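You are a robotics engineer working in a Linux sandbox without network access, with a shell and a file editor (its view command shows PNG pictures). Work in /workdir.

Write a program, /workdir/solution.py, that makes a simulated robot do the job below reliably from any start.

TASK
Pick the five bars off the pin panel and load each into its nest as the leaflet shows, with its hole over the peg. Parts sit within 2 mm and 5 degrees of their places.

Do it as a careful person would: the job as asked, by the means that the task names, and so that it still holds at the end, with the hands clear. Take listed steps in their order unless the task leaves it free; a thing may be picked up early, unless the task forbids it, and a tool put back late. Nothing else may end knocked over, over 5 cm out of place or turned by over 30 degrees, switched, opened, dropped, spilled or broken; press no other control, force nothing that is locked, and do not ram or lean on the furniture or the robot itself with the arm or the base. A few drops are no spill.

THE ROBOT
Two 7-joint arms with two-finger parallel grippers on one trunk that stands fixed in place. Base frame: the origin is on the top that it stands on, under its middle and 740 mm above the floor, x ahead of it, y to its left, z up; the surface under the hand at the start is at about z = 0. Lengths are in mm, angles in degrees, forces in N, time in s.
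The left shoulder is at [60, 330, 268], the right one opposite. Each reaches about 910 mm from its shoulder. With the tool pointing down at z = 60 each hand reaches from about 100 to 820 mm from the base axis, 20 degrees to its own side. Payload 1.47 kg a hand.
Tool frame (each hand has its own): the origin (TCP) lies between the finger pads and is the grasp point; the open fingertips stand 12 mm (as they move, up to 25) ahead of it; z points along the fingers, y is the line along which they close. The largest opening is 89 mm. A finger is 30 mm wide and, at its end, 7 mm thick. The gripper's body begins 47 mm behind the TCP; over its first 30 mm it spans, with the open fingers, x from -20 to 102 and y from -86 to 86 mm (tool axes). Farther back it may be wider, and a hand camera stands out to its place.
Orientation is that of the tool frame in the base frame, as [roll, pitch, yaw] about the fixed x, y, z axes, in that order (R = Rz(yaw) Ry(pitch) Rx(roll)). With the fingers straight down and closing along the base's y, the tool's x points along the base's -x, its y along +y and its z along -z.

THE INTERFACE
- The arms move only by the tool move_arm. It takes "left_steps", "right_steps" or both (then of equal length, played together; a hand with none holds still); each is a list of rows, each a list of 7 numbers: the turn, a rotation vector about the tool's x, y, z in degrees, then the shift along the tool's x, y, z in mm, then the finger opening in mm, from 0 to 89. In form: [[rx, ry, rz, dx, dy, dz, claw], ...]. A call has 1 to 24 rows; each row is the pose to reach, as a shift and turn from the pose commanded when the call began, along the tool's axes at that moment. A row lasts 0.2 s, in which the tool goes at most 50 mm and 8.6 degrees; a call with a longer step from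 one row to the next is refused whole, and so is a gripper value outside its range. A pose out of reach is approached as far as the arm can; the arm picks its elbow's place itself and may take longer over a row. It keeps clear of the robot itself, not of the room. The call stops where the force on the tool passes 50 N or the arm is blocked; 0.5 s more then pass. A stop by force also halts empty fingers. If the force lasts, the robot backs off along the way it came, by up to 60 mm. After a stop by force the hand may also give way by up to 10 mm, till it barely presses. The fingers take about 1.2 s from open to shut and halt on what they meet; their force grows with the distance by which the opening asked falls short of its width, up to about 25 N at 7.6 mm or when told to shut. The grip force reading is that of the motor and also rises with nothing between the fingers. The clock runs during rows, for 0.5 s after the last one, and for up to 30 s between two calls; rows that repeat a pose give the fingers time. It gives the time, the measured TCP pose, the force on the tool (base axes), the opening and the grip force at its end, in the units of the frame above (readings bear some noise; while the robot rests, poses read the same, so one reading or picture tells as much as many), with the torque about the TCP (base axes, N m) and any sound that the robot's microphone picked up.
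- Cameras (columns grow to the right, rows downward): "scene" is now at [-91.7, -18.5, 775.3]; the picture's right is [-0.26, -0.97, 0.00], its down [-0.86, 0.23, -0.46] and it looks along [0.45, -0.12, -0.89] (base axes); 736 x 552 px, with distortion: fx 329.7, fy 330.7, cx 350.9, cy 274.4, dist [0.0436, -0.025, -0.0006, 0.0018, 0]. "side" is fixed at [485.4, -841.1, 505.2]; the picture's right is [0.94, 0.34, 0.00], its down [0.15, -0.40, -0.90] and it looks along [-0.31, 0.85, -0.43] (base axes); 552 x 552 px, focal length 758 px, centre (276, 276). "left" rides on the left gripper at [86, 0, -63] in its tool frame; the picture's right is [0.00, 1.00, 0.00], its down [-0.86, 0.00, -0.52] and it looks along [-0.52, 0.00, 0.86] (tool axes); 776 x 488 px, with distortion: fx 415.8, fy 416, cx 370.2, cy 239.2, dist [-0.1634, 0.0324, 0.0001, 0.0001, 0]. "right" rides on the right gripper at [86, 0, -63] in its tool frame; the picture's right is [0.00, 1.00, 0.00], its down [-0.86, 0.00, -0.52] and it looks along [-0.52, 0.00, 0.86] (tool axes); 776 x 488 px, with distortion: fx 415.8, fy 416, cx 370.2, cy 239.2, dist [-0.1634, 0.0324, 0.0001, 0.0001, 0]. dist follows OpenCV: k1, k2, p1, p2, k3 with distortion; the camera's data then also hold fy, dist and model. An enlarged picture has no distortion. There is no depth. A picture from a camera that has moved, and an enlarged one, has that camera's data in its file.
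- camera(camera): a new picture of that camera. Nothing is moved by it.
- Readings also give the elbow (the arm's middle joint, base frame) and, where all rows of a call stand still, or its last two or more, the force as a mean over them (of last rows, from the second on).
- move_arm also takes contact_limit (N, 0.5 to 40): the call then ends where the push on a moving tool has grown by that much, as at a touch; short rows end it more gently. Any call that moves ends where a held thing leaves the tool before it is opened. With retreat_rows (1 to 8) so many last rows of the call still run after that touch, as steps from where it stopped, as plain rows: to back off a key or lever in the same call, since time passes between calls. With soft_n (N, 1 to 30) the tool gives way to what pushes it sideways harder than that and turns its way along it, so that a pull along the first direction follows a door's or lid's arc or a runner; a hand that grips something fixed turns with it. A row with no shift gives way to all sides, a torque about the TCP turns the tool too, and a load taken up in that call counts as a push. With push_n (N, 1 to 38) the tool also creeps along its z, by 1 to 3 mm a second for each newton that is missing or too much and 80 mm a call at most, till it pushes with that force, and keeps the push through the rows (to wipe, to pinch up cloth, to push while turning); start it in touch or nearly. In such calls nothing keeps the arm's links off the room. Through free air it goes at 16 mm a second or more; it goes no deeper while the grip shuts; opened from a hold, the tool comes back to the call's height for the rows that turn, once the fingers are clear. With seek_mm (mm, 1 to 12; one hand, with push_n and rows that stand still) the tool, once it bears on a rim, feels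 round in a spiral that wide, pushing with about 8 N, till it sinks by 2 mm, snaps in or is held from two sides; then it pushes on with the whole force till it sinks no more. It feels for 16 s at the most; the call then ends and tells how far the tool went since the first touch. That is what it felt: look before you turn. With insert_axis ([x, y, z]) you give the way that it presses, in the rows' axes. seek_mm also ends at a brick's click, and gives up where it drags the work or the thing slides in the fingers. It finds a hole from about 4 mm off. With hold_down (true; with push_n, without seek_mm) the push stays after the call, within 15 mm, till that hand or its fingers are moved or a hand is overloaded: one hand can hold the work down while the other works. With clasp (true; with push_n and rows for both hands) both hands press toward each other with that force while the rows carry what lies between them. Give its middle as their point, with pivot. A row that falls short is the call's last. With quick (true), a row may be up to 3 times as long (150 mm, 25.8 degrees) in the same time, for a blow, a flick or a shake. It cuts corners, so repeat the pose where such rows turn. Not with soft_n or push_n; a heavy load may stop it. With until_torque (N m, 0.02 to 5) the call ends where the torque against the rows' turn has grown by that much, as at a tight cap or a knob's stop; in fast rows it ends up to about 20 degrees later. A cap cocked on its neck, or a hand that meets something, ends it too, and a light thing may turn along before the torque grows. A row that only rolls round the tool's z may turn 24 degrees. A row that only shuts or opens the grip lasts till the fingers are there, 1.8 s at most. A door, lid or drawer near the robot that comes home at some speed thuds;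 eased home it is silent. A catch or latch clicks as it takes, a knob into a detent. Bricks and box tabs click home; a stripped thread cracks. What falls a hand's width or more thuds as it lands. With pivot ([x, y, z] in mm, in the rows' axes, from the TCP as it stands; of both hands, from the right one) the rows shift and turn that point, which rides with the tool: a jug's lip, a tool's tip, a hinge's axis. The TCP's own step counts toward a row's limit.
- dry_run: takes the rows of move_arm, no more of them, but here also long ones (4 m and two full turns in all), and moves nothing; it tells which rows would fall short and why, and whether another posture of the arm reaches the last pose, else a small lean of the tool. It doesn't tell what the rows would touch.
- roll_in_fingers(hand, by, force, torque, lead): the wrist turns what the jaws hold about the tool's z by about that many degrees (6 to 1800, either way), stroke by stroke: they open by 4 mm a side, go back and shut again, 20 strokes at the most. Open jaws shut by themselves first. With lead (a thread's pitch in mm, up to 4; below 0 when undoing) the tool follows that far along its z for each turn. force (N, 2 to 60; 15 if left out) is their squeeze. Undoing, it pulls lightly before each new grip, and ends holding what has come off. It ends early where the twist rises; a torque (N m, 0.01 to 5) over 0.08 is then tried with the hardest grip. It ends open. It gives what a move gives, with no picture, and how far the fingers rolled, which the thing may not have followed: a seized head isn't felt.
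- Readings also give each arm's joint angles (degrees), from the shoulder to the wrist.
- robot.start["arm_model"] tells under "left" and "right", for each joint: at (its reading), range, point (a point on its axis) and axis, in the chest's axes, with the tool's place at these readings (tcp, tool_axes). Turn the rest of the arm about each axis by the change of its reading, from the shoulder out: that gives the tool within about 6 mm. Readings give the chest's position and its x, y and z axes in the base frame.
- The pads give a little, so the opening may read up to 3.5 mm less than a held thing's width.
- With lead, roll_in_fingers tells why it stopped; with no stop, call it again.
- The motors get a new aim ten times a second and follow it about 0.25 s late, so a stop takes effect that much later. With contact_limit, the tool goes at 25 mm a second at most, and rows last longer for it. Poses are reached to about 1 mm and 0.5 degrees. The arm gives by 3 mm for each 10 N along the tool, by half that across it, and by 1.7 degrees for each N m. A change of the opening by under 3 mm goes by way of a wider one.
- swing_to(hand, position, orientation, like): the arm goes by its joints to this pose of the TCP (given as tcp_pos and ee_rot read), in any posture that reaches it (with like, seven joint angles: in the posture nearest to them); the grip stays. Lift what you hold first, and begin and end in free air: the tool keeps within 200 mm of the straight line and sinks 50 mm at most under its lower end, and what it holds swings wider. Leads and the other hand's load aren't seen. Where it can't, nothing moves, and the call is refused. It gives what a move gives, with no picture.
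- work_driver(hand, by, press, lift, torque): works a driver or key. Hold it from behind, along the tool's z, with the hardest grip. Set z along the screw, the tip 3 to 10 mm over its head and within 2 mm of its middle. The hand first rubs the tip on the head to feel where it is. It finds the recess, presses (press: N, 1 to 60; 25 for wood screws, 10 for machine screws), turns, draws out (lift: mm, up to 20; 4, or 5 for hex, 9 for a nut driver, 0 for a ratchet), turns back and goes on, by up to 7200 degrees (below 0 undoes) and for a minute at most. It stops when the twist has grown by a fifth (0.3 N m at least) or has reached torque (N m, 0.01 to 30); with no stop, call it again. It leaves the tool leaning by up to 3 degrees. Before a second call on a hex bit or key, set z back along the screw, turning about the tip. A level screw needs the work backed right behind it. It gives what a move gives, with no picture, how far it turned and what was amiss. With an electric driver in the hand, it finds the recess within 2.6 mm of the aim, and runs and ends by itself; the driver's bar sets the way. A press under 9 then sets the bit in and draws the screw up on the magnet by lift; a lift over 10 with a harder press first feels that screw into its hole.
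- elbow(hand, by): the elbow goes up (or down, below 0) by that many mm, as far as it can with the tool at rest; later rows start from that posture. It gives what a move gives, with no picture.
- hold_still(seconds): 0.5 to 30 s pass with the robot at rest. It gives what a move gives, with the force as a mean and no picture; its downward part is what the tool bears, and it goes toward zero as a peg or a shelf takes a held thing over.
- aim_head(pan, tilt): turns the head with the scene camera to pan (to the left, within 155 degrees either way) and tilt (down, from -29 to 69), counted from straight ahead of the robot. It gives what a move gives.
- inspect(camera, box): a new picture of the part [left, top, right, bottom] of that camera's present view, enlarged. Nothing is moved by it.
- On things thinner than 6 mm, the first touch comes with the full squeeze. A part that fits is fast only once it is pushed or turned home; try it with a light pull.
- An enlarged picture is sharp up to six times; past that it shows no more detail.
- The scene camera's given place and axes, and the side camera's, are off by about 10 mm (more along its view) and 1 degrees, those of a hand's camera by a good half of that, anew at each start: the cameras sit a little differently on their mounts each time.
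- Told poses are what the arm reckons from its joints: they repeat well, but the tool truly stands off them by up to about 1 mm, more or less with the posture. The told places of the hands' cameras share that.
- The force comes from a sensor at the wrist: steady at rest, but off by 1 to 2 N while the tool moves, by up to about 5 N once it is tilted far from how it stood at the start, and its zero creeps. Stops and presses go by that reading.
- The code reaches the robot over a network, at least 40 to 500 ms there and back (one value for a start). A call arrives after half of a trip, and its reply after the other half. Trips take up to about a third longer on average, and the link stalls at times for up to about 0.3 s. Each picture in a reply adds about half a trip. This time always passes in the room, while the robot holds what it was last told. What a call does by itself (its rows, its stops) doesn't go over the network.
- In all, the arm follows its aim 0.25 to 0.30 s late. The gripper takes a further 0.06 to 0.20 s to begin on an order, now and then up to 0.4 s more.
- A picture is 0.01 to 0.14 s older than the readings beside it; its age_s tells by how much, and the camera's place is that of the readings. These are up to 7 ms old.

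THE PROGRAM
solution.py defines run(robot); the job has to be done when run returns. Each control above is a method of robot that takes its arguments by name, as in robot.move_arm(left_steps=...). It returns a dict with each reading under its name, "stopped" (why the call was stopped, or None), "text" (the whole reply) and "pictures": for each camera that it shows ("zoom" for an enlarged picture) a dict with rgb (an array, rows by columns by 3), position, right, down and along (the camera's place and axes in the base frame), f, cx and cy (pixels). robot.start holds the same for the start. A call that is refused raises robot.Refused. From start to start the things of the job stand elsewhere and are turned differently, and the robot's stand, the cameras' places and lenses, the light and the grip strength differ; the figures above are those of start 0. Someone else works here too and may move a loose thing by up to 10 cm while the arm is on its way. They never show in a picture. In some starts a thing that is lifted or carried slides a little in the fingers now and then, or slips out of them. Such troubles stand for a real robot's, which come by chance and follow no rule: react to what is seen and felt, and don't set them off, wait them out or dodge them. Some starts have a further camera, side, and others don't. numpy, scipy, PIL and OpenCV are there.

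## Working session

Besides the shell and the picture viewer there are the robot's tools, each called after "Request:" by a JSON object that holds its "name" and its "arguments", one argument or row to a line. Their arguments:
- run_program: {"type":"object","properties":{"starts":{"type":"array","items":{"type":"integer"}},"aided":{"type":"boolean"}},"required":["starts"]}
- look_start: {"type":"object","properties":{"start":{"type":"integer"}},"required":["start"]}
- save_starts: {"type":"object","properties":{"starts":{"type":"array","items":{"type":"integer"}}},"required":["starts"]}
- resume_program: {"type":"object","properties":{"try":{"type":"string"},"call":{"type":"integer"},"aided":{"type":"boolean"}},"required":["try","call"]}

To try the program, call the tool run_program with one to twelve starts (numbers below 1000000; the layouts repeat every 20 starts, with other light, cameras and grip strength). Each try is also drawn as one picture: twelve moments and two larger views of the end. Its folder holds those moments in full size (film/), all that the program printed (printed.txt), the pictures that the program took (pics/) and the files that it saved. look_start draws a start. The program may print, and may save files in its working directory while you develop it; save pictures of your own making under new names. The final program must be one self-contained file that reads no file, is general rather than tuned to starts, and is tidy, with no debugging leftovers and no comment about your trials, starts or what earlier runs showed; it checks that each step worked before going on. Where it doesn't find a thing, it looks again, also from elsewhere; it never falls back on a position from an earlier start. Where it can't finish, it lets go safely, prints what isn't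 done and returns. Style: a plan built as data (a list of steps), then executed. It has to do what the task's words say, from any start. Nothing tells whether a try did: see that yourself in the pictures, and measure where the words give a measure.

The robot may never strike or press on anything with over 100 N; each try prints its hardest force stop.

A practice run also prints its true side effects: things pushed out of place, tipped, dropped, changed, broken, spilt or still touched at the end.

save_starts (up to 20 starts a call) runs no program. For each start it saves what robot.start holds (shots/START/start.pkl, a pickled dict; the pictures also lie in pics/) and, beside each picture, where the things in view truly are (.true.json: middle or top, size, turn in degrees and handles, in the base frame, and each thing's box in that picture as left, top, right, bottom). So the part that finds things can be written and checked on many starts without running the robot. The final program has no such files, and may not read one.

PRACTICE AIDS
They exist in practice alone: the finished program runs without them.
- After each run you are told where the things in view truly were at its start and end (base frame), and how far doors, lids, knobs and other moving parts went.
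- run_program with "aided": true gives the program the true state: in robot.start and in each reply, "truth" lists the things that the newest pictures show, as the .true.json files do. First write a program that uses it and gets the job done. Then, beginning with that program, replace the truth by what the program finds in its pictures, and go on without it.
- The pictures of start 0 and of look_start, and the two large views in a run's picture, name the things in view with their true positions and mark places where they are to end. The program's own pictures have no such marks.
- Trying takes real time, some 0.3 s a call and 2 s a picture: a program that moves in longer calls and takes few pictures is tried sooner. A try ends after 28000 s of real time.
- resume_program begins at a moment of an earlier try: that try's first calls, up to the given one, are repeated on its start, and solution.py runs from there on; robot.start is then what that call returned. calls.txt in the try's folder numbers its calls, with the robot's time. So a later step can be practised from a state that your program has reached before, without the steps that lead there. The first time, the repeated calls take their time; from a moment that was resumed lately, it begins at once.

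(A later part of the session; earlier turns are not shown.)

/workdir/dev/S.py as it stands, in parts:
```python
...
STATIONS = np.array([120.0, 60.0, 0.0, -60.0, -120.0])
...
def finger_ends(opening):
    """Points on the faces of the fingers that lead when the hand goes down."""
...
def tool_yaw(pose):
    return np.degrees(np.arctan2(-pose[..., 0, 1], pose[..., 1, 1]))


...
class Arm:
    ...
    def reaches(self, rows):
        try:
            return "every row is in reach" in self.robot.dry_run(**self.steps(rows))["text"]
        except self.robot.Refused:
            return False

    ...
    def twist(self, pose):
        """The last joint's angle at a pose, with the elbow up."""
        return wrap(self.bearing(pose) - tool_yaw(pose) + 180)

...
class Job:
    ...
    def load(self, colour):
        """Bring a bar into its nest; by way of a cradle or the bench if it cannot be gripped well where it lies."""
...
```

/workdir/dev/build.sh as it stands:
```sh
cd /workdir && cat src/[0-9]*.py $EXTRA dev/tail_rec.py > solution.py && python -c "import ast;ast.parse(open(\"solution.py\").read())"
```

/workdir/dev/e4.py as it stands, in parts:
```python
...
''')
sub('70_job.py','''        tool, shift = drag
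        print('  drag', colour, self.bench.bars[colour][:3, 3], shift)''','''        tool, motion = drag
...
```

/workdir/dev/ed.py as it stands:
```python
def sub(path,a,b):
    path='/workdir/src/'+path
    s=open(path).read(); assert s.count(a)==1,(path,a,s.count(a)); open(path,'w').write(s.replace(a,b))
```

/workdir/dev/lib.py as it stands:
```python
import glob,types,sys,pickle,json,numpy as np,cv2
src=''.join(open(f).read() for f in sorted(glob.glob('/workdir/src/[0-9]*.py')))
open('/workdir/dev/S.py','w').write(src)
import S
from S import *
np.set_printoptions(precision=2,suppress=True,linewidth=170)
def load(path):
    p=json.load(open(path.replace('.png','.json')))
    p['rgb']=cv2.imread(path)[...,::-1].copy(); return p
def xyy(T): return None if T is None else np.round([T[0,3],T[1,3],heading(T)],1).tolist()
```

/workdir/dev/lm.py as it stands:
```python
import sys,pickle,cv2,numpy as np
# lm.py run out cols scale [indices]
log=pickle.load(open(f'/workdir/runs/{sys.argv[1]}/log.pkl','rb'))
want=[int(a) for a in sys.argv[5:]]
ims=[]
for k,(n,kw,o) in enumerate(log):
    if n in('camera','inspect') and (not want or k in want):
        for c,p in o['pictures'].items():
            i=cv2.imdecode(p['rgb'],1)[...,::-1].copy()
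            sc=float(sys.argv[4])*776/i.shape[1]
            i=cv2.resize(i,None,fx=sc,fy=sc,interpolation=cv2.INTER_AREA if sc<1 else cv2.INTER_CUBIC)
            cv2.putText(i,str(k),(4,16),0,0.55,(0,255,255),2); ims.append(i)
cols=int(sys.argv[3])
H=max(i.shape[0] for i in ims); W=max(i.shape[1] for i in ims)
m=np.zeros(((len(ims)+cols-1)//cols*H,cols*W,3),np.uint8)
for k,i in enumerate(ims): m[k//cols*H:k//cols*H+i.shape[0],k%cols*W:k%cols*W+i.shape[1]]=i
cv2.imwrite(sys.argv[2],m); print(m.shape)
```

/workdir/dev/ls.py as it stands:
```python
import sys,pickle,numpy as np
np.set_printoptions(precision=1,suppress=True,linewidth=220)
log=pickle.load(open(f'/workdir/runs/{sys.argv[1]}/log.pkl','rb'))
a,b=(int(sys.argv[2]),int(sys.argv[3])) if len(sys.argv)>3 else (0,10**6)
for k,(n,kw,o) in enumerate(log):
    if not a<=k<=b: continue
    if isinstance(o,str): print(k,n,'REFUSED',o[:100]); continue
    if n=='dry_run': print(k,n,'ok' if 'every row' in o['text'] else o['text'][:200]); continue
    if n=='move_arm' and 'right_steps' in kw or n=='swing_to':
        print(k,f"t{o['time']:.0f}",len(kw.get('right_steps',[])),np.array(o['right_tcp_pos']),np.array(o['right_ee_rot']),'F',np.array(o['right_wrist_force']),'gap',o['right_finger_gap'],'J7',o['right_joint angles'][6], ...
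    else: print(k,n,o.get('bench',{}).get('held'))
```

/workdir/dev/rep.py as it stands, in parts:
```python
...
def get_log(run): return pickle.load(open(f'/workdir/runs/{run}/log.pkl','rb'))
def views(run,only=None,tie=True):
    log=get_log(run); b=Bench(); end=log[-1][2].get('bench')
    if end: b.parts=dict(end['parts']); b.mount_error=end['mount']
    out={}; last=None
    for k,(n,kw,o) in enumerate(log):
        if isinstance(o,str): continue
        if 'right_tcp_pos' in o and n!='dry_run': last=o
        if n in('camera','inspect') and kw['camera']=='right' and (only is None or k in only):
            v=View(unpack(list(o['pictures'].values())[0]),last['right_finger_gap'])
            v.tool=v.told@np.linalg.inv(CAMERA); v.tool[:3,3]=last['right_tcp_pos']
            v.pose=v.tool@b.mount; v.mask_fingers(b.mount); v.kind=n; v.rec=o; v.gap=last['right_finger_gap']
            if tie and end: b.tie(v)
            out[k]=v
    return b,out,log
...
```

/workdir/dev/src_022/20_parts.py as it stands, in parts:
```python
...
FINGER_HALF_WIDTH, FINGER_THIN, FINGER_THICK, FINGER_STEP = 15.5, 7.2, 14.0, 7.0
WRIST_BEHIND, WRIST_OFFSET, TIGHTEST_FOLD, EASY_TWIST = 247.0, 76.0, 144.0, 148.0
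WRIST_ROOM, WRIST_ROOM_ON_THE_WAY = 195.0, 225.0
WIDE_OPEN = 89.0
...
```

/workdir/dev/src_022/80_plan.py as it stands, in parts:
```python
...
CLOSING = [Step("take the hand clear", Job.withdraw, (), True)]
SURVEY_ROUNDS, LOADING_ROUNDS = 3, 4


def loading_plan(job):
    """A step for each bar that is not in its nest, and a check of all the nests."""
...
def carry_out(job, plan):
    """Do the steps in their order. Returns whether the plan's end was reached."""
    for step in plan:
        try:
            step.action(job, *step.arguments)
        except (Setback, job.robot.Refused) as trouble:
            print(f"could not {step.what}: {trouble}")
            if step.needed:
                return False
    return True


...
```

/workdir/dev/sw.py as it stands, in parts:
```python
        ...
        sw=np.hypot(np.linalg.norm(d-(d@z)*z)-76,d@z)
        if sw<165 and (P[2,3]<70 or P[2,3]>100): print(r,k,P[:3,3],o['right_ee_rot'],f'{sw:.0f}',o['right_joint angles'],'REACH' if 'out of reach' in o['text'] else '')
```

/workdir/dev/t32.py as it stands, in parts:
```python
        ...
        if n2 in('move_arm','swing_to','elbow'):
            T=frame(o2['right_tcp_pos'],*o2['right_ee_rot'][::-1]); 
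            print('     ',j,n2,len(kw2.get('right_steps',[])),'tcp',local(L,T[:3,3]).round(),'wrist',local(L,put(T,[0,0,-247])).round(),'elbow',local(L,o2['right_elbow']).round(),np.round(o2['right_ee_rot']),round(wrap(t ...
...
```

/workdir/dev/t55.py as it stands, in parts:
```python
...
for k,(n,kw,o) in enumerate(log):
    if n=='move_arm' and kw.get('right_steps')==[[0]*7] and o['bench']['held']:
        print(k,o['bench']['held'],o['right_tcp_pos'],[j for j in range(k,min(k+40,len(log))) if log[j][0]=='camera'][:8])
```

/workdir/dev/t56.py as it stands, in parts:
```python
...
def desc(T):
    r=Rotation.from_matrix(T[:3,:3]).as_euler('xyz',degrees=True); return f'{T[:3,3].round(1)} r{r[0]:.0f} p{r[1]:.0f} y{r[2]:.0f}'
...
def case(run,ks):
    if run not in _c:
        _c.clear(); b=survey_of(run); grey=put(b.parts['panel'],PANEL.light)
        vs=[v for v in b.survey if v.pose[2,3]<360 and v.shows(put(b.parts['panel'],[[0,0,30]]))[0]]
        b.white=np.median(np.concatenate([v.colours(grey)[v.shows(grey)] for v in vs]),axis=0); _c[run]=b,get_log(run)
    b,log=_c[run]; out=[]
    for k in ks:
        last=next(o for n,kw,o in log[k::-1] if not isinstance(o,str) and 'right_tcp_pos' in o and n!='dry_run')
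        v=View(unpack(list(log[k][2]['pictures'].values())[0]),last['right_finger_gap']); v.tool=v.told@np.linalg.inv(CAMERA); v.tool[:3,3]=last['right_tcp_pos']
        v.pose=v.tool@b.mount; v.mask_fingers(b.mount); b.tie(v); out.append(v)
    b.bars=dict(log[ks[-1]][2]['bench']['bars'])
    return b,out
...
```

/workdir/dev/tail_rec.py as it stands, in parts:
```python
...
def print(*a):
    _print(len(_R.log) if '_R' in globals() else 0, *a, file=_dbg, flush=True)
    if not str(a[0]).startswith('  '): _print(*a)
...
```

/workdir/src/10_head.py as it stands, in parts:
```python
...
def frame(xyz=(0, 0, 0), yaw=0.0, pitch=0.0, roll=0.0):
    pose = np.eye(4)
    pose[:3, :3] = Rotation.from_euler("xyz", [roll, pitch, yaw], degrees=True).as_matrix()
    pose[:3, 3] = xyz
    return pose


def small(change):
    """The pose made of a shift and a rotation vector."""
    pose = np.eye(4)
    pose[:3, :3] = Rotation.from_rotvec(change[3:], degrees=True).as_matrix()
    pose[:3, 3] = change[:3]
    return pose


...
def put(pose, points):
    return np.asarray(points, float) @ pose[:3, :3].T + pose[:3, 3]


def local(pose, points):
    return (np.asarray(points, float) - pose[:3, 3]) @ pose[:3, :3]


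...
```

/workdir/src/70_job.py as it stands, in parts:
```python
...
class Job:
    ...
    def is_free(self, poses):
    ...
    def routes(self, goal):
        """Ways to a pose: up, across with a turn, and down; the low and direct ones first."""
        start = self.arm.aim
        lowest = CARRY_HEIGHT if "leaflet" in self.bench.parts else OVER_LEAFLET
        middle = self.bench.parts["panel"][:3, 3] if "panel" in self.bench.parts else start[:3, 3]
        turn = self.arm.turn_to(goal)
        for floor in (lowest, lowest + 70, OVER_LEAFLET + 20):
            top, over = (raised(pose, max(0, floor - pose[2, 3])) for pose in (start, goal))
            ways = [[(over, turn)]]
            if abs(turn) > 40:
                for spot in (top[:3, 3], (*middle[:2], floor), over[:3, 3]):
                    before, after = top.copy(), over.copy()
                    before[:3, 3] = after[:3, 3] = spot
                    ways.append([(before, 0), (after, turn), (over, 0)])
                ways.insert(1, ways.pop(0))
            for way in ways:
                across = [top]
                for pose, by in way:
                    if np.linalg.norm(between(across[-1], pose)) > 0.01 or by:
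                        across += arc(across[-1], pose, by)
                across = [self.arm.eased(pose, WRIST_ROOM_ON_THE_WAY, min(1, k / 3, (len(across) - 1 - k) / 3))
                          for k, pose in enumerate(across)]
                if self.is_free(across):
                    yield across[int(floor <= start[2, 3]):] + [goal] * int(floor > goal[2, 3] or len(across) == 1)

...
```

View /workdir/runs/027_start135/film.png

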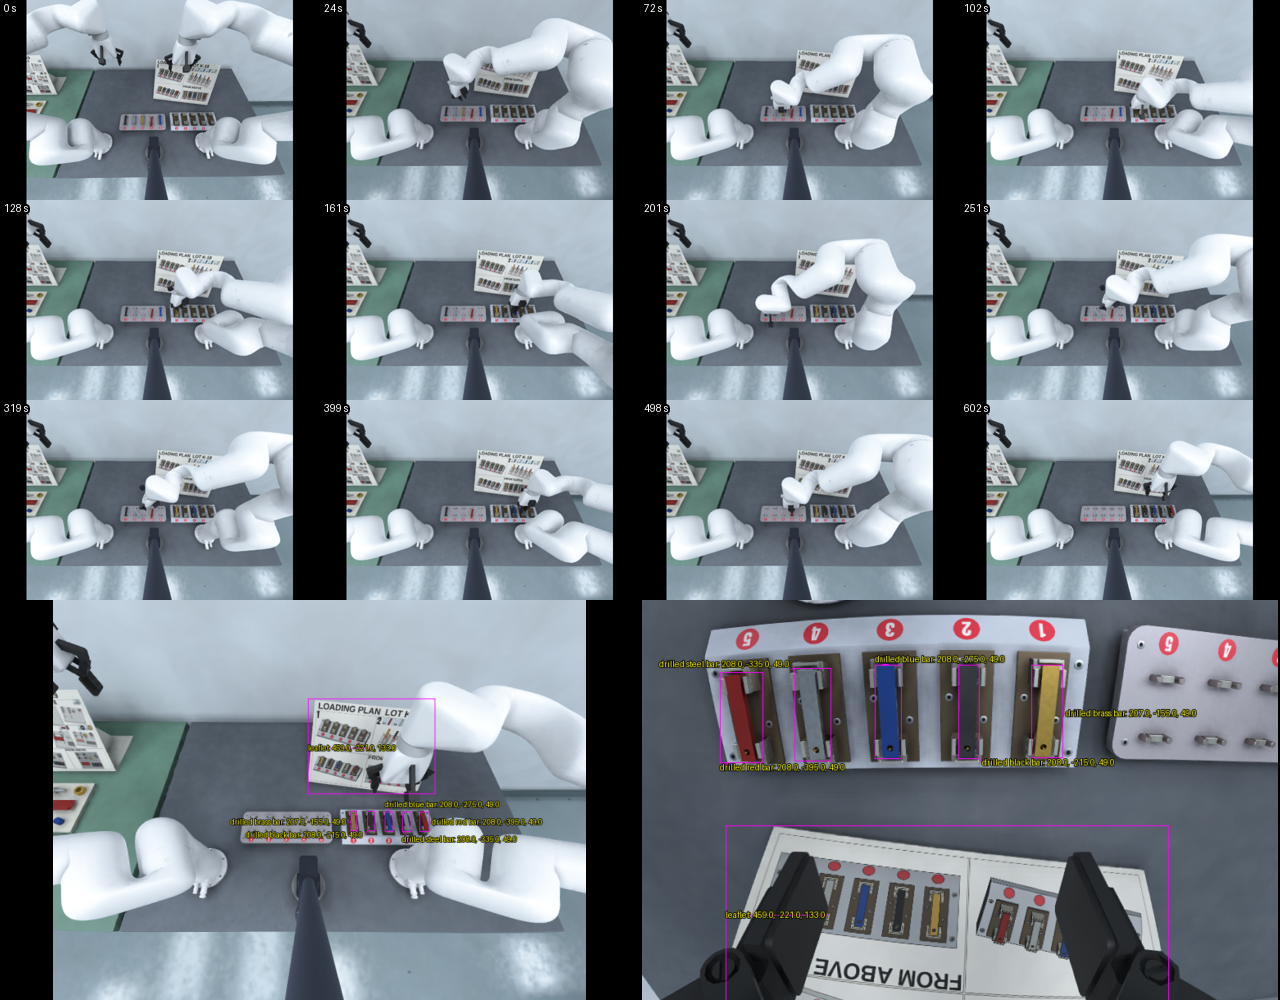

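```bash
cd /workdir/dev; python - <<'E'
from rep import *
import glob
for r in sorted(glob.glob('/workdir/runs/027_*/log.pkl')+glob.glob('/workdir/runs/021_start1[01][46]/log.pkl')+glob.glob('/workdir/runs/026_start126/log.pkl')):
    log=pickle.load(open(r,'rb')); print('==',r.split('/')[3]); last=None; hi=False
    for k,(n,kw,o) in enumerate(log):
        if isinstance(o,str) or n=='end': continue
        held=o.get('bench',{}).get('held')
        if n=='dry_run':
            if held and 'every row' not in o['text']:
                t=o['text']; row=int(t[t.find('(row')+5:].split(':')[0]); s=kw['right_steps'][row-1]; P=frame(last['right_tcp_pos'],*last['right_ee_rot'][::-1])@small(np.r_[s[3:6],s[:3]])
                print(k,held,'from',last['right_tcp_pos'],round(tool_yaw(frame(last['right_tcp_pos'],*last['right_ee_rot'][::-1]))),'fails at',P[:3,3].round(),'yaw',round(tool_yaw(P)),'z',P[:3,2].round(2),t[t.find('(row'):][:75],last['right_joint angles'])
        elif 'right_tcp_pos' in o:
            last=o
            if held and o['right_tcp_pos'][2]>150: print('    high',k,n,held,o['right_tcp_pos'])
E
```

```text
== 021_start106
115 steel from [206.3, 53.7, 112.6] 32 fails at [206.  54. 113.] yaw 19 z [-0.16 -0.   -0.99] (row 2: the arm would meet the robot's body; short by 0.0 mm and 6.0 degree [147.9, 38.4, -89.8, 130.7, 51.4, 68.3, 175.5]
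116 steel from [206.3, 53.7, 112.6] 32 fails at [ 209. -299.  182.] yaw 9 z [-0.29 -0.02 -0.96] (row 16: the arm would meet the robot's body; short by 14.0 mm and 1.0 degr [147.9, 38.4, -89.8, 130.7, 51.4, 68.3, 175.5]
    high 118 move_arm steel [209.5, -327.0, 348.6]
207 red from [210.2, -53.4, 112.5] 33 fails at [210. -53. 112.] yaw 0 z [ 0. -0. -1.] (row 5: the arm would meet the robot's body; short by 0.0 mm and 9.0 degree [156.8, 91.5, -108.4, 149.9, 74.6, 100.3, 153.2]
208 red from [210.2, -53.4, 112.5] 33 fails at [ 211. -302.  183.] yaw 14 z [-0.29 -0.06 -0.96] (row 12: the arm would meet the robot's body; short by 14.0 mm and 2.0 degr [156.8, 91.5, -108.4, 149.9, 74.6, 100.3, 153.2]
    high 210 move_arm red [208.2, -426.6, 349.3]
== 021_start114
89 steel from [201.1, 35.1, 111.6] 32 fails at [201.  35. 112.] yaw 19 z [-0.15 -0.05 -0.99] (row 2: the arm would meet the robot's body; short by 0.0 mm and 9.0 degree [-29.1, -45.4, 87.3, 131.5, 51.4, 73.1, 175.5]
91 steel from [201.1, 35.1, 111.7] 32 fails at [ 206. -186.  182.] yaw 17 z [-0.15 -0.05 -0.99] (row 11: the arm would meet the robot's body; short by 8.0 mm and 1.0 degre [-29.1, -45.4, 87.3, 131.5, 51.4, 73.1, 175.5]
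    high 94 move_arm steel [209.5, -353.2, 349.1]
    high 95 elbow steel [209.3, -352.6, 348.7]
521 red from [294.5, -74.8, 111.9] 90 fails at [295. -75. 112.] yaw 0 z [-0.  0. -1.] (row 14: the arm would meet the robot's body; short by 0.0 mm and 3.0 degre [26.7, -13.3, 21.2, 151.1, 7.1, 41.8, 132.0]
== 021_start116
== 026_start126
78 steel from [198.5, 34.6, 112.1] 32 fails at [199.  34. 112.] yaw 19 z [-0.15 -0.05 -0.99] (row 2: the arm would meet the robot's body; short by 0.0 mm and 9.0 degree [-28.1, -47.0, 86.4, 131.9, 52.6, 73.8, 175.1]
80 steel from [198.7, 34.5, 112.1] 32 fails at [ 205. -186.  182.] yaw 17 z [-0.15 -0.05 -0.99] (row 11: the arm would meet the robot's body; short by 15.0 mm and 1.0 degr [-28.1, -47.1, 86.4, 131.9, 52.6, 73.9, 175.1]
    high 83 move_arm steel [205.7, -187.4, 348.9]
    high 84 move_arm steel [205.6, -187.3, 348.7]
244 red from [209.7, -53.0, 112.3] 33 fails at [210. -53. 112.] yaw 0 z [-0. -0. -1.] (row 5: the arm would meet the robot's body; short by 0.0 mm and 9.0 degree [156.8, 91.1, -108.3, 149.6, 74.4, 100.1, 153.2]
245 red from [209.7, -53.0, 112.3] 33 fails at [ 211. -329.  183.] yaw 12 z [-0.3  -0.01 -0.95] (row 13: the arm would meet the robot's body; short by 26.0 mm and 3.0 degr [156.8, 91.1, -108.3, 149.6, 74.4, 100.1, 153.2]
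    high 247 move_arm red [209.6, -426.4, 350.8]
    high 248 move_arm red [209.7, -425.9, 351.0]
== 027_start123
== 027_start125
182 steel from [101.2, -96.0, 111.9] -139 fails at [101. -96. 112.] yaw 83 z [ 0.  0. -1.] (row 22: joint 3, 7 at its end (1 is at the shoulder); short by 2.0 mm and  [-81.9, 41.6, 158.6, 170.5, -18.2, 50.6, 52.2]
264 brass from [119.4, -112.6, 112.0] -135 fails at [ 120. -113.  112.] yaw 77 z [-0. -0. -1.] (row 23: joint 3, 7 at its end (1 is at the shoulder); short by 2.0 mm and  [-95.4, 44.5, 168.3, 173.0, -11.1, 51.4, 37.9]
== 027_start127
== 027_start128
== 027_start129
== 027_start130
104 red from [201.0, -24.6, 112.0] 39 fails at [201. -25. 112.] yaw 6 z [ 0.05  0.01 -1.  ] (row 5: joint 7 at its end (1 is at the shoulder); short by 0.0 mm and 8.0  [3.1, -35.8, 65.1, 153.1, 42.3, 49.2, 175.3]
362 steel from [196.2, 95.8, 112.0] 39 fails at [196.  96. 112.] yaw 32 z [-0.18 -0.11 -0.98] (row 1: the arm would meet the robot's body; short by 0.0 mm and 5.0 degree [138.8, 46.2, -81.6, 117.1, 50.4, 77.8, 175.3]
363 steel from [196.2, 95.8, 112.0] 39 fails at [ 207. -295.  182.] yaw 10 z [-0.29 -0.06 -0.96] (row 17: the arm would meet the robot's body; short by 21.0 mm and 2.0 degr [138.8, 46.2, -81.6, 117.1, 50.4, 77.8, 175.3]
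    high 365 move_arm steel [205.5, -296.4, 349.0]
== 027_start132
114 red from [205.3, -84.3, 112.5] 32 fails at [205. -85. 112.] yaw 0 z [ 0. -0. -1.] (row 5: joint 2, 7 at its end (1 is at the shoulder); short by 1.0 mm and 3 [7.7, -41.9, 54.9, 160.1, 41.7, 55.4, 175.1]
216 steel from [197.6, 95.1, 112.0] -180 fails at [198.  95. 112.] yaw 32 z [-0.17 -0.11 -0.98] (row 23: the arm would meet the robot's body; short by 0.0 mm and 5.0 degre [53.7, 4.5, 22.5, 133.9, -20.4, 41.0, 91.4]
== 027_start135
== 027_start137
117 red from [205.0, -85.2, 111.9] 39 fails at [ 206. -167.  112.] yaw 0 z [-0.02 -0.02 -1.  ] (row 9: the arm would meet the robot's body; short by 9.0 mm and 1.0 degree [16.3, -36.0, 46.6, 161.2, 33.4, 50.4, 175.5]
179 steel from [201.4, 62.4, 112.0] 33 fails at [202.  62. 112.] yaw 25 z [-0.09 -0.04 -0.99] (row 1: the arm would meet the robot's body; short by 0.0 mm and 7.0 degree [-30.1, -50.9, 88.3, 128.4, 56.2, 73.9, 175.2]
181 steel from [201.4, 62.4, 112.0] 33 fails at [ 207. -186.  182.] yaw 16 z [-0.1  -0.03 -0.99] (row 12: the arm would meet the robot's body; short by 19.0 mm and 1.0 degr [-30.1, -50.9, 88.3, 128.4, 56.2, 73.9, 175.2]
    high 184 move_arm steel [209.7, -324.2, 349.8]
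    high 185 elbow steel [210.2, -324.2, 350.5]
```

```bash
cd /workdir/dev; cp -r ../src src_027; python - <<'E'
from ed import sub
sub('70_job.py','''                if self.is_free(across):
''','''                twists = np.abs(self.arm.twist(np.array(across)))
                if twists.max() <= max(UTMOST_TWIST, twists[0], twists[-1]) and self.is_free(across):
''')
sub('20_parts.py','''WRIST_BEHIND, WRIST_OFFSET, TIGHTEST_FOLD, EASY_TWIST = 247.0, 76.0, 144.0, 148.0
''','''WRIST_BEHIND, WRIST_OFFSET, TIGHTEST_FOLD = 247.0, 76.0, 144.0
EASY_TWIST, UTMOST_TWIST = 148.0, 172.0
''')
sub('80_plan.py','''        except (Setback, job.robot.Refused) as trouble:
''','''        except (Setback, job.robot.Refused, *UNUSABLE_DATA) as trouble:
''')
sub('80_plan.py','''SURVEY_ROUNDS, LOADING_ROUNDS = 3, 4
''','''SURVEY_ROUNDS, LOADING_ROUNDS = 3, 4
# A step also fails, and is left to the next round, if its pictures give nothing to compute with.
UNUSABLE_DATA = (ValueError, cv2.error)
''')
E
sh build.sh
```

```text
(no output)
```

Request:
{"name": "run_program", "arguments": {
  "starts": [146,150,154,157,145,151]
}}

```text
start 146: the program ran to its end; ended at 614 s after 387 calls; force stops 0; side effects: none; picture: runs/028_start146/film.png
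truly, at the start (base frame, mm): drilled brass bar middle [193.0, -4.0, 27.0], turned 77.0 degrees; drilled black bar middle [190.0, 97.0, 33.0], turned -85.0 degrees; drilled blue bar middle [205.0, -145.0, 34.0], turned -90.0 degrees; drilled steel bar middle [205.0, 35.0, 34.0], turned 90.0 degrees; drilled red bar middle [213.0, -53.0, 27.0], turned 92.0 degrees; leaflet middle [500.0, -296.0, 133.0], turned -75.0 degrees
truly, at the end (base frame, mm): drilled brass bar middle [208.0, -255.0, 49.0], turned 90.0 degrees; drilled black bar middle [208.0, -315.0, 49.0], turned -90.0 degrees; drilled blue bar middle [208.0, -375.0, 49.0], turned -90.0 degrees; drilled steel bar middle [207.0, -435.0, 49.0], turned -90.0 degrees; drilled red bar middle [208.0, -495.0, 49.0], turned -90.0 degrees; leaflet middle [500.0, -296.0, 133.0], turned -75.0 degrees
the steel bar does not lie as it seemed; trying again
the brass bar has left the fingers; trying again
the brass bar has left the fingers; trying again
stopped in row 2 (right hand): the held thing left the tool; the commanded pose is now the measured one; trying again
all five bars are in their nests

start 150: the program ran to its end; ended at 1653 s after 1000 calls; force stops 0; side effects: none; picture: runs/028_start150/film.png
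truly, at the start (base frame, mm): drilled brass bar middle [203.0, 0.0, 27.0], turned 86.0 degrees; drilled black bar middle [205.0, 95.0, 34.0], turned -90.0 degrees; drilled blue bar middle [198.0, -120.0, 27.0], turned -82.0 degrees; drilled steel bar middle [192.0, 55.0, 27.0], turned 85.0 degrees; drilled red bar middle [190.0, -50.0, 27.0], turned 92.0 degrees; leaflet middle [411.0, -251.0, 133.0], turned -103.0 degrees
truly, at the end (base frame, mm): drilled brass bar middle [208.0, -255.0, 49.0], turned -90.0 degrees; drilled black bar middle [208.0, -315.0, 49.0], turned -90.0 degrees; drilled blue bar middle [207.0, -375.0, 49.0], turned -90.0 degrees; drilled steel bar middle [185.0, 76.0, 31.0], turned 117.0 degrees; drilled red bar middle [208.0, -495.0, 49.0], turned -90.0 degrees
the steel bar has left the fingers; trying again
the fingers met something beside the steel bar; trying again
the fingers met something beside the steel bar; trying again
the fingers met something beside the steel bar; trying again
the fingers met something beside the steel bar; trying again
the steel bar is out of reach this way; trying again
the steel bar is out of reach this way; trying again
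the steel bar is out of reach this way; trying again
the steel bar is out of reach this way; trying again
the steel bar is out of reach this way; trying again
the steel bar is out of reach this way; trying again
could not load the steel bar into nest 4: it failed too often
the steel bar is out of reach this way; trying again
the steel bar is out of reach this way; trying again
the steel bar is out of reach this way; trying again
the steel bar is out of reach this way; trying again
the steel bar is out of reach this way; trying again
the steel bar is out of reach this way; trying again
the steel bar is out of reach this way; trying again
the steel bar is out of reach this way; trying again
the steel bar is out of reach this way; trying again
the steel bar is out of reach this way; trying again
the steel bar is out of reach this way; trying again
the steel bar is out of reach this way; trying again
could not load the steel bar into nest 4: it failed too often
the steel bar is out of reach this way; trying again
the steel bar is out of reach this way; trying again
the steel bar is out of reach this way; trying again
the steel bar is out of reach this way; trying again
the steel bar is out of reach this way; trying again
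the steel bar is out of reach this way; trying again
the steel bar is out of reach this way; trying again
the steel bar is out of reach this way; trying again
the steel bar is out of reach this way; trying again
the steel bar is out of reach this way; trying again
the steel bar is out of reach this way; trying again
the steel bar is out of reach this way; trying again
could not load the steel bar into nest 4: it failed too often
the steel bar is out of reach this way; trying again
dev: too many calls

start 154: the program ran to its end; ended at 658 s after 324 calls; force stops 0; side effects: none; picture: runs/028_start154/film.png
truly, at the start (base frame, mm): drilled brass bar middle [218.0, -4.0, 27.0], turned 87.0 degrees; drilled black bar middle [205.0, 95.0, 34.0], turned -90.0 degrees; drilled blue bar middle [215.0, -120.0, 27.0], turned -98.0 degrees; drilled steel bar middle [205.0, 35.0, 34.0], turned 90.0 degrees; drilled red bar middle [217.0, -63.0, 27.0], turned 86.0 degrees; leaflet middle [519.0, -314.0, 133.0], turned -74.0 degrees
truly, at the end (base frame, mm): drilled brass bar middle [208.0, -255.0, 49.0], turned -90.0 degrees; drilled black bar middle [208.0, -315.0, 49.0], turned -90.0 degrees; drilled blue bar middle [207.0, -375.0, 49.0], turned -90.0 degrees; drilled steel bar middle [208.0, -435.0, 49.0], turned -90.0 degrees; drilled red bar middle [208.0, -495.0, 49.0], turned -90.0 degrees; leaflet middle [519.0, -314.0, 133.0], turned -74.0 degrees
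the red bar has left the fingers; trying again
stopped in row 3 (right hand): the held thing left the tool; the commanded pose is now the measured one; trying again
the red bar has left the fingers; trying again
all five bars are in their nests

start 157: the program ran to its end; ended at 415 s after 249 calls; force stops 0; side effects: none; picture: runs/028_start157/film.png
truly, at the start (base frame, mm): drilled brass bar middle [207.0, -25.0, 34.0], turned 90.0 degrees; drilled black bar middle [205.0, 95.0, 34.0], turned -90.0 degrees; drilled blue bar middle [205.0, -145.0, 34.0], turned -90.0 degrees; drilled steel bar middle [207.0, 62.0, 27.0], turned 87.0 degrees; drilled red bar middle [205.0, -85.0, 34.0], turned 90.0 degrees; leaflet middle [435.0, -251.0, 133.0], turned -85.0 degrees
truly, at the end (base frame, mm): drilled brass bar middle [208.0, -255.0, 49.0], turned -90.0 degrees; drilled black bar middle [208.0, -315.0, 49.0], turned -90.0 degrees; drilled blue bar middle [208.0, -375.0, 49.0], turned -90.0 degrees; drilled steel bar middle [209.0, -435.0, 49.0], turned -90.0 degrees; drilled red bar middle [208.0, -496.0, 49.0], turned -90.0 degrees; leaflet middle [435.0, -251.0, 133.0], turned -85.0 degrees
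all five bars are in their nests

start 145: the program ran to its end; ended at 367 s after 257 calls; force stops 0; side effects: none; picture: runs/028_start145/film.png
truly, at the start (base frame, mm): drilled brass bar middle [139.0, -145.0, 27.0], turned 130.0 degrees; drilled black bar middle [78.0, -71.0, 34.0], turned -45.0 degrees; drilled blue bar middle [235.0, -214.0, 27.0], turned -39.0 degrees; drilled steel bar middle [100.0, -96.0, 27.0], turned 131.0 degrees; drilled red bar middle [207.0, -196.0, 34.0], turned 133.0 degrees; leaflet middle [407.0, -123.0, 133.0], turned -36.0 degrees
truly, at the end (base frame, mm): drilled brass bar middle [328.0, -316.0, 49.0], turned -45.0 degrees; drilled black bar middle [370.0, -358.0, 49.0], turned -45.0 degrees; drilled blue bar middle [412.0, -400.0, 49.0], turned -45.0 degrees; drilled steel bar middle [455.0, -443.0, 49.0], turned -45.0 degrees; drilled red bar middle [498.0, -486.0, 49.0], turned -45.0 degrees; leaflet middle [407.0, -123.0, 133.0], turned -36.0 degrees
all five bars are in their nests

start 151: the program ran to its end; ended at 473 s after 265 calls; force stops 0; side effects: none; picture: runs/028_start151/film.png
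truly, at the start (base frame, mm): drilled brass bar middle [215.0, 99.0, 27.0], turned 97.0 degrees; drilled black bar middle [192.0, 178.0, 27.0], turned -76.0 degrees; drilled blue bar middle [205.0, -45.0, 34.0], turned -90.0 degrees; drilled steel bar middle [205.0, 135.0, 34.0], turned 90.0 degrees; drilled red bar middle [191.0, -5.0, 27.0], turned 94.0 degrees; leaflet middle [465.0, -152.0, 133.0], turned -104.0 degrees
truly, at the end (base frame, mm): drilled brass bar middle [209.0, -155.0, 49.0], turned -90.0 degrees; drilled black bar middle [208.0, -215.0, 49.0], turned -90.0 degrees; drilled blue bar middle [208.0, -275.0, 49.0], turned -90.0 degrees; drilled steel bar middle [208.0, -335.0, 49.0], turned -90.0 degrees; drilled red bar middle [207.0, -396.0, 49.0], turned -90.0 degrees; leaflet middle [465.0, -152.0, 133.0], turned -104.0 degrees
all five bars are in their nests
```

```bash
cd /workdir; grep -v 'look_in_hand' runs/028_start150/debug.txt | grep -B8 -A95 'steel bar has left' | cut -c1-220
```

```text
196     lower 15.0 of 15.0
199     pick [ 0.1  0.  -0.1  0.  -0.2  0. ] 12.9
215     lower 11.3 of 14.0
219     refit steel True ([198.4, 95.3, 34.0], [-0.0, 0.0, -180.0]) 0.96 1.0
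220    pick steel ([198.4, 95.3, 34.0], [-0.0, 0.0, -180.0]) tip [-3.  0. -2.] lean -12 22.0 to ([208.4, -434.7, 49.1], [0.0, 0.0, 0.0])
226     refit steel True ([198.5, 95.4, 34.0], [-0.0, -0.0, -180.0]) 1.0 1.0
229     refit steel True ([198.6, 95.3, 34.0], [-0.0, -0.0, -180.0]) 1.0 1.0
231     lower 14.6 of 15.0
234 the steel bar has left the fingers; trying again
234    look_over [195.6  95.3  25. ]
242    examine ([184.6, 76.9, 30.2], [-90.0, 0.0, -147.0])
250     examine []
250     search steel ([184.3, 76.6, 30.1], [-90.0, 0.0, -147.0])
250    pick steel ([184.3, 76.6, 30.1], [-90.0, 0.0, -147.0]) tip [-6.  -2.3  0. ] lean -6 13.0 to None
256     refit steel True ([184.5, 76.7, 30.1], [-90.0, 0.0, -147.0]) 0.75 1.0
261     refit steel True ([183.9, 76.3, 30.1], [-90.0, 0.0, -147.0]) 0.96 1.0
265     lower 9.2 of 15.0
265 the fingers met something beside the steel bar; trying again
266    look_over [183.87  76.32  25.  ]
274    examine ([184.3, 76.4, 29.5], [-89.0, 1.0, -147.0])
282     examine []
282     search steel ([184.3, 76.7, 30.1], [-90.0, 0.0, -147.0])
282    pick steel ([184.3, 76.7, 30.1], [-90.0, 0.0, -147.0]) tip [-6.  -2.3  0. ] lean -6 13.0 to None
289     refit steel True ([184.4, 76.6, 30.1], [-90.0, 0.0, -147.0]) 0.75 1.0
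294     refit steel True ([185.4, 77.3, 30.2], [-90.0, 0.0, -147.0]) 1.0 1.0
299     lower 9.0 of 15.0
299 the fingers met something beside the steel bar; trying again
300    look_over [185.4   77.25  25.  ]
308    examine ([184.5, 76.6, 29.4], [-89.0, 1.0, -147.0])
315     examine []
315     search steel ([184.3, 76.7, 30.1], [-90.0, 0.0, -147.0])
315    pick steel ([184.3, 76.7, 30.1], [-90.0, 0.0, -147.0]) tip [-6.  -1.5  0. ] lean 6 13.0 to None
319     refit steel True ([184.8, 76.9, 30.1], [-90.0, 0.0, -147.0]) 0.72 1.0
324     refit steel True ([184.6, 76.8, 30.1], [-90.0, 0.0, -147.0]) 1.0 1.0
328     lower 9.9 of 15.0
328 the fingers met something beside the steel bar; trying again
329    look_over [184.57  76.84  25.  ]
336    examine ([167.7, 62.7, 27.9], [-63.0, -5.0, 33.0])
343     examine []
343     search steel ([184.3, 76.7, 30.2], [90.0, 0.0, -147.0])
343    pick steel ([184.3, 76.7, 30.2], [90.0, 0.0, -147.0]) tip [-6.   1.5 -0. ] lean 6 13.0 to None
349     refit steel True ([184.8, 77.0, 30.2], [90.0, 0.0, -147.0]) 0.75 1.0
352     refit steel True ([185.4, 77.3, 30.2], [90.0, 0.0, -147.0]) 1.0 1.0
354     lower 10.1 of 15.0
354 the fingers met something beside the steel bar; trying again
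355    look_over [185.39  77.33  25.  ]
363    examine ([173.6, -13.2, 53.6], [83.0, 52.0, 89.0])
371     examine ['steel']
371    look_over [194.78  50.21  24.98]
377    look_over [64.78 49.95 24.98]
378    [dry 377] (row 9: the arm would meet the other arm; short by 25.0 mm and 3.0 degrees; no clear posture reaches the last 
379    [dry 378] (row 9: the arm would meet the other arm; short by 25.0 mm and 3.0 degrees; no clear posture reaches the last 
383    [dry 382] (row 4: the arm would meet the other arm; short by 14.0 mm and 0.0 degrees; no clear posture reaches the last 
384    [dry 383] (row 4: the arm would meet the other arm; short by 14.0 mm and 0.0 degrees; no clear posture reaches the last 
388    look_over [194.44 220.21  24.98]
389    [dry 388] (row 7: the arm would meet the other arm; short by 22.0 mm and 2.0 degrees; no clear posture reaches the last 
390    [dry 389] (row 7: the arm would meet the other arm; short by 22.0 mm and 2.0 degrees; no clear posture reaches the last 
394    [dry 393] (row 6: the arm would meet the other arm; short by 25.0 mm and 0.0 degrees; no clear posture reaches the last 
395    [dry 394] (row 6: the arm would meet the other arm; short by 25.0 mm and 0.0 degrees; no clear posture reaches the last 
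402    [dry 401] (row 4: the arm would meet the other arm; short by 11.0 mm and 0.0 degrees; no clear posture reaches the last 
403    [dry 402] (row 4: the arm would meet the other arm; short by 11.0 mm and 0.0 degrees; no clear posture reaches the last 
409    [refused] swing_to it found no way there; nothing moved
415    examine ([69.0, 274.3, 22.6], [-63.0, 24.0, -178.0])
416    [dry 415] (row 17: the arm would meet the other arm; short by 27.0 mm and 0.0 degrees; no clear posture reaches the last
417    [dry 416] (row 4: the arm would meet the other arm; short by 10.0 mm and 3.0 degrees; no clear posture reaches the last 
421    [dry 420] (row 6: the arm would meet the other arm; short by 9.0 mm and 0.0 degrees; no clear posture reaches the last p
423    [refused] swing_to it found no way there; nothing moved
425    [dry 424] (row 8: the arm would meet the other arm; short by 10.0 mm and 0.0 degrees; no clear posture reaches the last 
427    [dry 426] (row 8: the arm would meet the other arm; short by 20.0 mm and 0.0 degrees; no clear posture reaches the last 
429    [dry 428] (row 11: the arm would meet the other arm; short by 25.0 mm and 0.0 degrees; no clear posture reaches the last
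431    [refused] swing_to it found no way there; nothing moved
433    [dry 432] (row 8: the arm would meet the other arm; short by 17.0 mm and 1.0 degrees; no clear posture reaches the last 
435    [dry 434] (row 8: the arm would meet the other arm; short by 10.0 mm and 0.0 degrees; no clear posture reaches the last 
437    [dry 436] (row 10: the arm is stretched; short by 8.0 mm and 0.0 degrees; no clear posture reaches the last pose from he
439    [refused] swing_to it found no way there; nothing moved
441    [dry 440] (row 7: the arm would meet the other arm; short by 3.0 mm and 0.0 degrees; no clear posture reaches the last p
443    [dry 442] (row 7: the arm would meet the other arm; short by 3.0 mm and 0.0 degrees; no clear posture reaches the last p
445    [dry 444] (row 10: the arm would meet the other arm; short by 18.0 mm and 1.0 degrees; no clear posture reaches the last
447    [refused] swing_to it found no way there; nothing moved
449    [dry 448] (row 8: the arm would meet the other arm; short by 10.0 mm and 0.0 degrees; no clear posture reaches the last 
451    [dry 450] (row 8: the arm would meet the other arm; short by 23.0 mm and 0.0 degrees; no clear posture reaches the last 
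453    [dry 452] (row 10: the arm would meet the other arm; short by 26.0 mm and 0.0 degrees; no clear posture reaches the last
455    [refused] swing_to it found no way there; nothing moved
457    [dry 456] (row 8: the arm would meet the other arm; short by 24.0 mm and 0.0 degrees; no clear posture reaches the last 
459    [dry 458] (row 8: the arm would meet the other arm; short by 19.0 mm and 0.0 degrees; no clear posture reaches the last 
461    [dry 460] (row 10: the arm would meet the other arm; short by 12.0 mm and 0.0 degrees; no clear posture reaches the last
463    [refused] swing_to it found no way there; nothing moved
465    [dry 464] (row 8: the arm would meet the other arm; short by 11.0 mm and 0.0 degrees; no clear posture reaches the last 
467    [dry 466] (row 8: the arm would meet the other arm; short by 5.0 mm and 0.0 degrees; no clear posture reaches the last p
469    [dry 468] (row 11: the arm would meet the other arm; short by 23.0 mm and 1.0 degrees; no clear posture reaches the last
471    [refused] swing_to it found no way there; nothing moved
473    [dry 472] (row 8: the arm would meet the other arm; short by 27.0 mm and 1.0 degrees; no clear posture reaches the last 
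475    [dry 474] (row 8: the arm would meet the other arm; short by 27.0 mm and 1.0 degrees; no clear posture reaches the last 
477    [dry 476] (row 10: the arm would meet the other arm; short by 25.0 mm and 1.0 degrees; no clear posture reaches the last
479    [refused] swing_to it found no way there; nothing moved
481    [dry 480] (row 8: the arm would meet the other arm; short by 8.0 mm and 0.0 degrees; no clear posture reaches the last p
483    [dry 482] (row 8: the arm would meet the other arm; short by 21.0 mm and 0.0 degrees; no clear posture reaches the last 
485    [dry 484] (row 9: the arm would meet the other arm; short by 3.0 mm and 0.0 degrees; no clear posture reaches the last p
487    [refused] swing_to it found no way there; nothing moved
489    [dry 488] (row 8: the arm would meet the other arm; short by 24.0 mm and 0.0 degrees; no clear posture reaches the last 
491    [dry 490] (row 8: the arm would meet the other arm; short by 16.0 mm and 0.0 degrees; no clear posture reaches the last 
493    [dry 492] (row 10: the arm would meet the other arm; short by 20.0 mm and 0.0 degrees; no clear posture reaches the last
495    [refused] swing_to it found no way there; nothing moved
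497    [dry 496] (row 9: the arm would meet the other arm; short by 29.0 mm and 1.0 degrees; no clear posture reaches the last 
```

```bash
cd /workdir; for s in 146 154; do grep -v 'look_in_hand' runs/028_start$s/debug.txt | grep -B7 -A12 'now the measured one; trying' | cut -c1-220; echo; done; grep -c '\[dry' runs/028_*/debug.txt
```

```text
277     search brass ([293.4, 76.0, 2.9], [0.0, 0.0, 90.0])
277    pick brass ([293.4, 76.0, 2.9], [0.0, 0.0, 90.0]) tip [ 0.  0. -2.] lean 0 22.0 to ([203.9, 94.8, 33.9], [0.0, 0.0, 0.0])
283     refit brass True ([293.4, 75.3, 2.9], [0.0, 0.0, 90.0]) 1.0 1.0
288     refit brass True ([293.5, 75.0, 2.9], [0.0, 0.0, 90.0]) 1.0 1.0
292     lower 14.8 of 15.0
294 the brass bar has left the fingers; trying again
295    [stop 294] stopped in row 2 (right hand): the held thing left the tool; the commanded pose is now the measured one
295 stopped in row 2 (right hand): the held thing left the tool; the commanded pose is now the measured one; trying again
296    look_over [294.  75.  25.]
305    examine ([286.7, 73.8, 1.7], [14.0, 1.0, 105.0])
311     examine []
311     search brass ([287.5, 73.7, 2.5], [0.0, 0.0, 105.0])
311    pick brass ([287.5, 73.7, 2.5], [0.0, 0.0, 105.0]) tip [ 0.  0. -2.] lean 0 22.0 to ([203.9, 94.8, 33.9], [0.0, 0.0, 0.0])
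317     refit brass True ([287.6, 73.7, 2.4], [0.0, 0.0, 105.0]) 1.0 1.0
319     refit brass True ([288.3, 73.0, 2.4], [0.0, 0.0, 105.0]) 1.0 0.92
323     lower 14.9 of 15.0
326     pick [-0.42  0.   -0.03  0.    0.21  0.  ] 12.9
344     lower 11.8 of 14.0
348     refit brass True ([203.7, 95.3, 33.9], [-0.0, -0.0, 0.0]) 1.0 1.0
349    pick brass ([203.7, 95.3, 33.9], [-0.0, -0.0, 0.0]) tip [ 0.   0.  -4.5] lean -12 22.0 to ([207.2, -255.2, 49.1], [0.0, 0.0, 0.0])

108    pick red ([216.6, -62.6, 27.0], [0.0, 0.0, 176.0]) tip [ 6.   0.  -0.5] lean 6 22.0 to ([205.1, -25.2, 34.0], [0.0, 0.0, -0.0])
114     refit red True ([216.8, -62.8, 27.0], [0.0, 0.0, 176.0]) 1.0 1.0
119     refit red True ([216.9, -62.8, 26.9], [0.0, 0.0, 176.0]) 1.0 1.0
124     lower 14.5 of 15.0
127     pick [-0.12  0.   -0.49  0.    0.01  0.  ] 12.9
144 the red bar has left the fingers; trying again
145    [stop 144] stopped in row 3 (right hand): the held thing left the tool; the commanded pose is now the measured one
145 stopped in row 3 (right hand): the held thing left the tool; the commanded pose is now the measured one; trying again
146    look_over [209.  -24.6  25. ]
152     search red ([204.6, -24.3, 34.0], [-0.0, -0.0, -0.0])
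152    pick red ([204.6, -24.3, 34.0], [-0.0, -0.0, -0.0]) tip [ 0.  0. -2.] lean 0 22.0 to ([206.9, -495.1, 49.0], [0.0, 0.0, -0.0])
156     refit red True ([204.4, -24.3, 33.9], [-0.0, 0.0, -0.0]) 1.0 1.0
159     refit red True ([204.4, -24.3, 33.9], [-0.0, -0.0, -0.0]) 1.0 1.0
160     lower 14.6 of 15.0
163     pick [-0.35  0.   -0.5   0.    0.14  0.  ] 12.9
173    [stop 172] stopped in row 5 (right hand): the held thing left the tool; the commanded pose is now the measured one
173 the red bar has left the fingers; trying again
174    look_over [ 207.8 -495.5   25. ]
182    examine ([206.7, -494.8, 49.0], [1.0, 4.0, 2.0])
188     examine []

runs/028_start145/debug.txt:0
runs/028_start146/debug.txt:0
runs/028_start150/debug.txt:151
runs/028_start151/debug.txt:0
runs/028_start154/debug.txt:0
runs/028_start157/debug.txt:0
```

```bash
cd /workdir; python dev/ls.py 028_start150 250 267 | cut -c1-200; python dev/lm.py 028_start150 pics/a.png 2 1.0 255 260 323 351; cd dev; cat > t61.py <<'E'
from t56 import *
b,vs=case('028_start150',[255,260]); log=get_log('028_start150'); B=log[262][2]['bench']['bars']['steel']; print(desc(B)); print(desc(np.linalg.inv(b.parts['panel'])@B))
for k in (264,298,327,353):
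    o=log[k][2]; T=frame(o['right_tcp_pos'],*o['right_ee_rot'][::-1]); P=put(T,finger_ends(o['right_finger_gap']))
    B=o['bench']['bars']['steel']; pins=put(b.parts['panel'],[(x,y+s*10.8,37) for x in(-26,26) for y in STATIONS for s in(-1,1)])
    L=local(T,pins); L=L[np.linalg.norm(L[:,:2],axis=1)<32]
    print(k,log[k][0],o['right_finger_gap'],'F',o['right_wrist_force'],'tq',o['right_torque'],'lowest tip z',P[:,2].min().round(1),'bar in tool',desc(np.linalg.inv(T)@B),'pins in tool',L.round(1).tolist())
E
python t61.py
```

```text
250 elbow None
251 dry_run ok
252 t456 4 [188.1  78.  114.3] [179.9  -6.   32.7] F [0.6 0.4 0.4] gap 12.9 J7 46.0  
253 elbow None
254 dry_run ok
255 camera None
256 t460 6 [187.2  78.7  72. ] [180.   -6.1  32.8] F [0.8 0.8 0.6] gap 12.9 J7 51.5  
257 t461 3 [187.3  79.6  72.5] [179.7  -5.9  32.8] F [0.7 0.6 0.4] gap 12.9 J7 51.8  
258 t463 3 [187.4  79.7  71.6] [179.7  -5.9  32.8] F [0.9 0.6 0.6] gap 12.9 J7 51.9  
259 t464 3 [186.6  79.6  71.9] [179.7  -5.9  32.8] F [0.8 0.8 0.5] gap 12.9 J7 52.0  
260 camera None
261 t466 3 [186.8  78.7  71.6] [179.7  -5.9  32.8] F [0.9 0.8 0.7] gap 12.9 J7 51.9  
262 t468 3 [186.5  78.4  72. ] [179.7  -5.9  32.8] F [1.  0.4 0.5] gap 12.9 J7 51.8  
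263 t469 3 [186.5  79.   71.8] [-179.9   -6.1   32.8] F [0.7 0.3 0.6] gap 12.9 J7 51.7  
264 t472 15 [186.4  79.9  62.7] [-179.9   -6.    32.8] F [1.  0.7 0.8] gap 12.9 J7 53.2 CL stopped in row 13 (right hand)
265 t474 5 [186.1  79.8 112.4] [-179.9   -6.1   32.8] F [0.6 0.3 0.3] gap 12.9 J7 46.6  
266 elbow None
267 dry_run ok
(976, 1552, 3)
[183.9  76.3  30.1] r-90 p0 y-147
[-20.9 101.1  30.1] r-90 p0 y-147
264 move_arm 12.9 F [1.0, 0.7, 0.8] tq [-0.11, 0.16, 0.0] lowest tip z 36.5 bar in tool [-7.5  1.7 32. ] r90 p6 y-180 pins in tool [[-6.7, -7.9, 25.2], [4.9, -26.1, 26.4]]
298 move_arm 12.9 F [0.6, 0.3, 0.9] tq [-0.09, 0.09, -0.01] lowest tip z 36.6 bar in tool [ 6.6 -1.  32.1] r90 p6 y0 pins in tool [[7.6, 8.6, 25.2], [-4.0, 26.8, 26.4]]
327 move_arm 12.9 F [0.9, 0.2, 1.1] tq [-0.06, 0.1, -0.01] lowest tip z 34.8 bar in tool [-6.1  1.4 31.7] r90 p-6 y180 pins in tool [[-7.7, -8.2, 24.9], [3.8, -26.4, 23.8]]
353 move_arm 12.9 F [0.8, -0.2, 1.3] tq [-0.07, 0.1, 0.0] lowest tip z 34.8 bar in tool [ 6.1 -0.8 31.6] r-90 p-6 y0 pins in tool [[8.6, 8.8, 25.1], [-3.0, 27.0, 23.9]]
```

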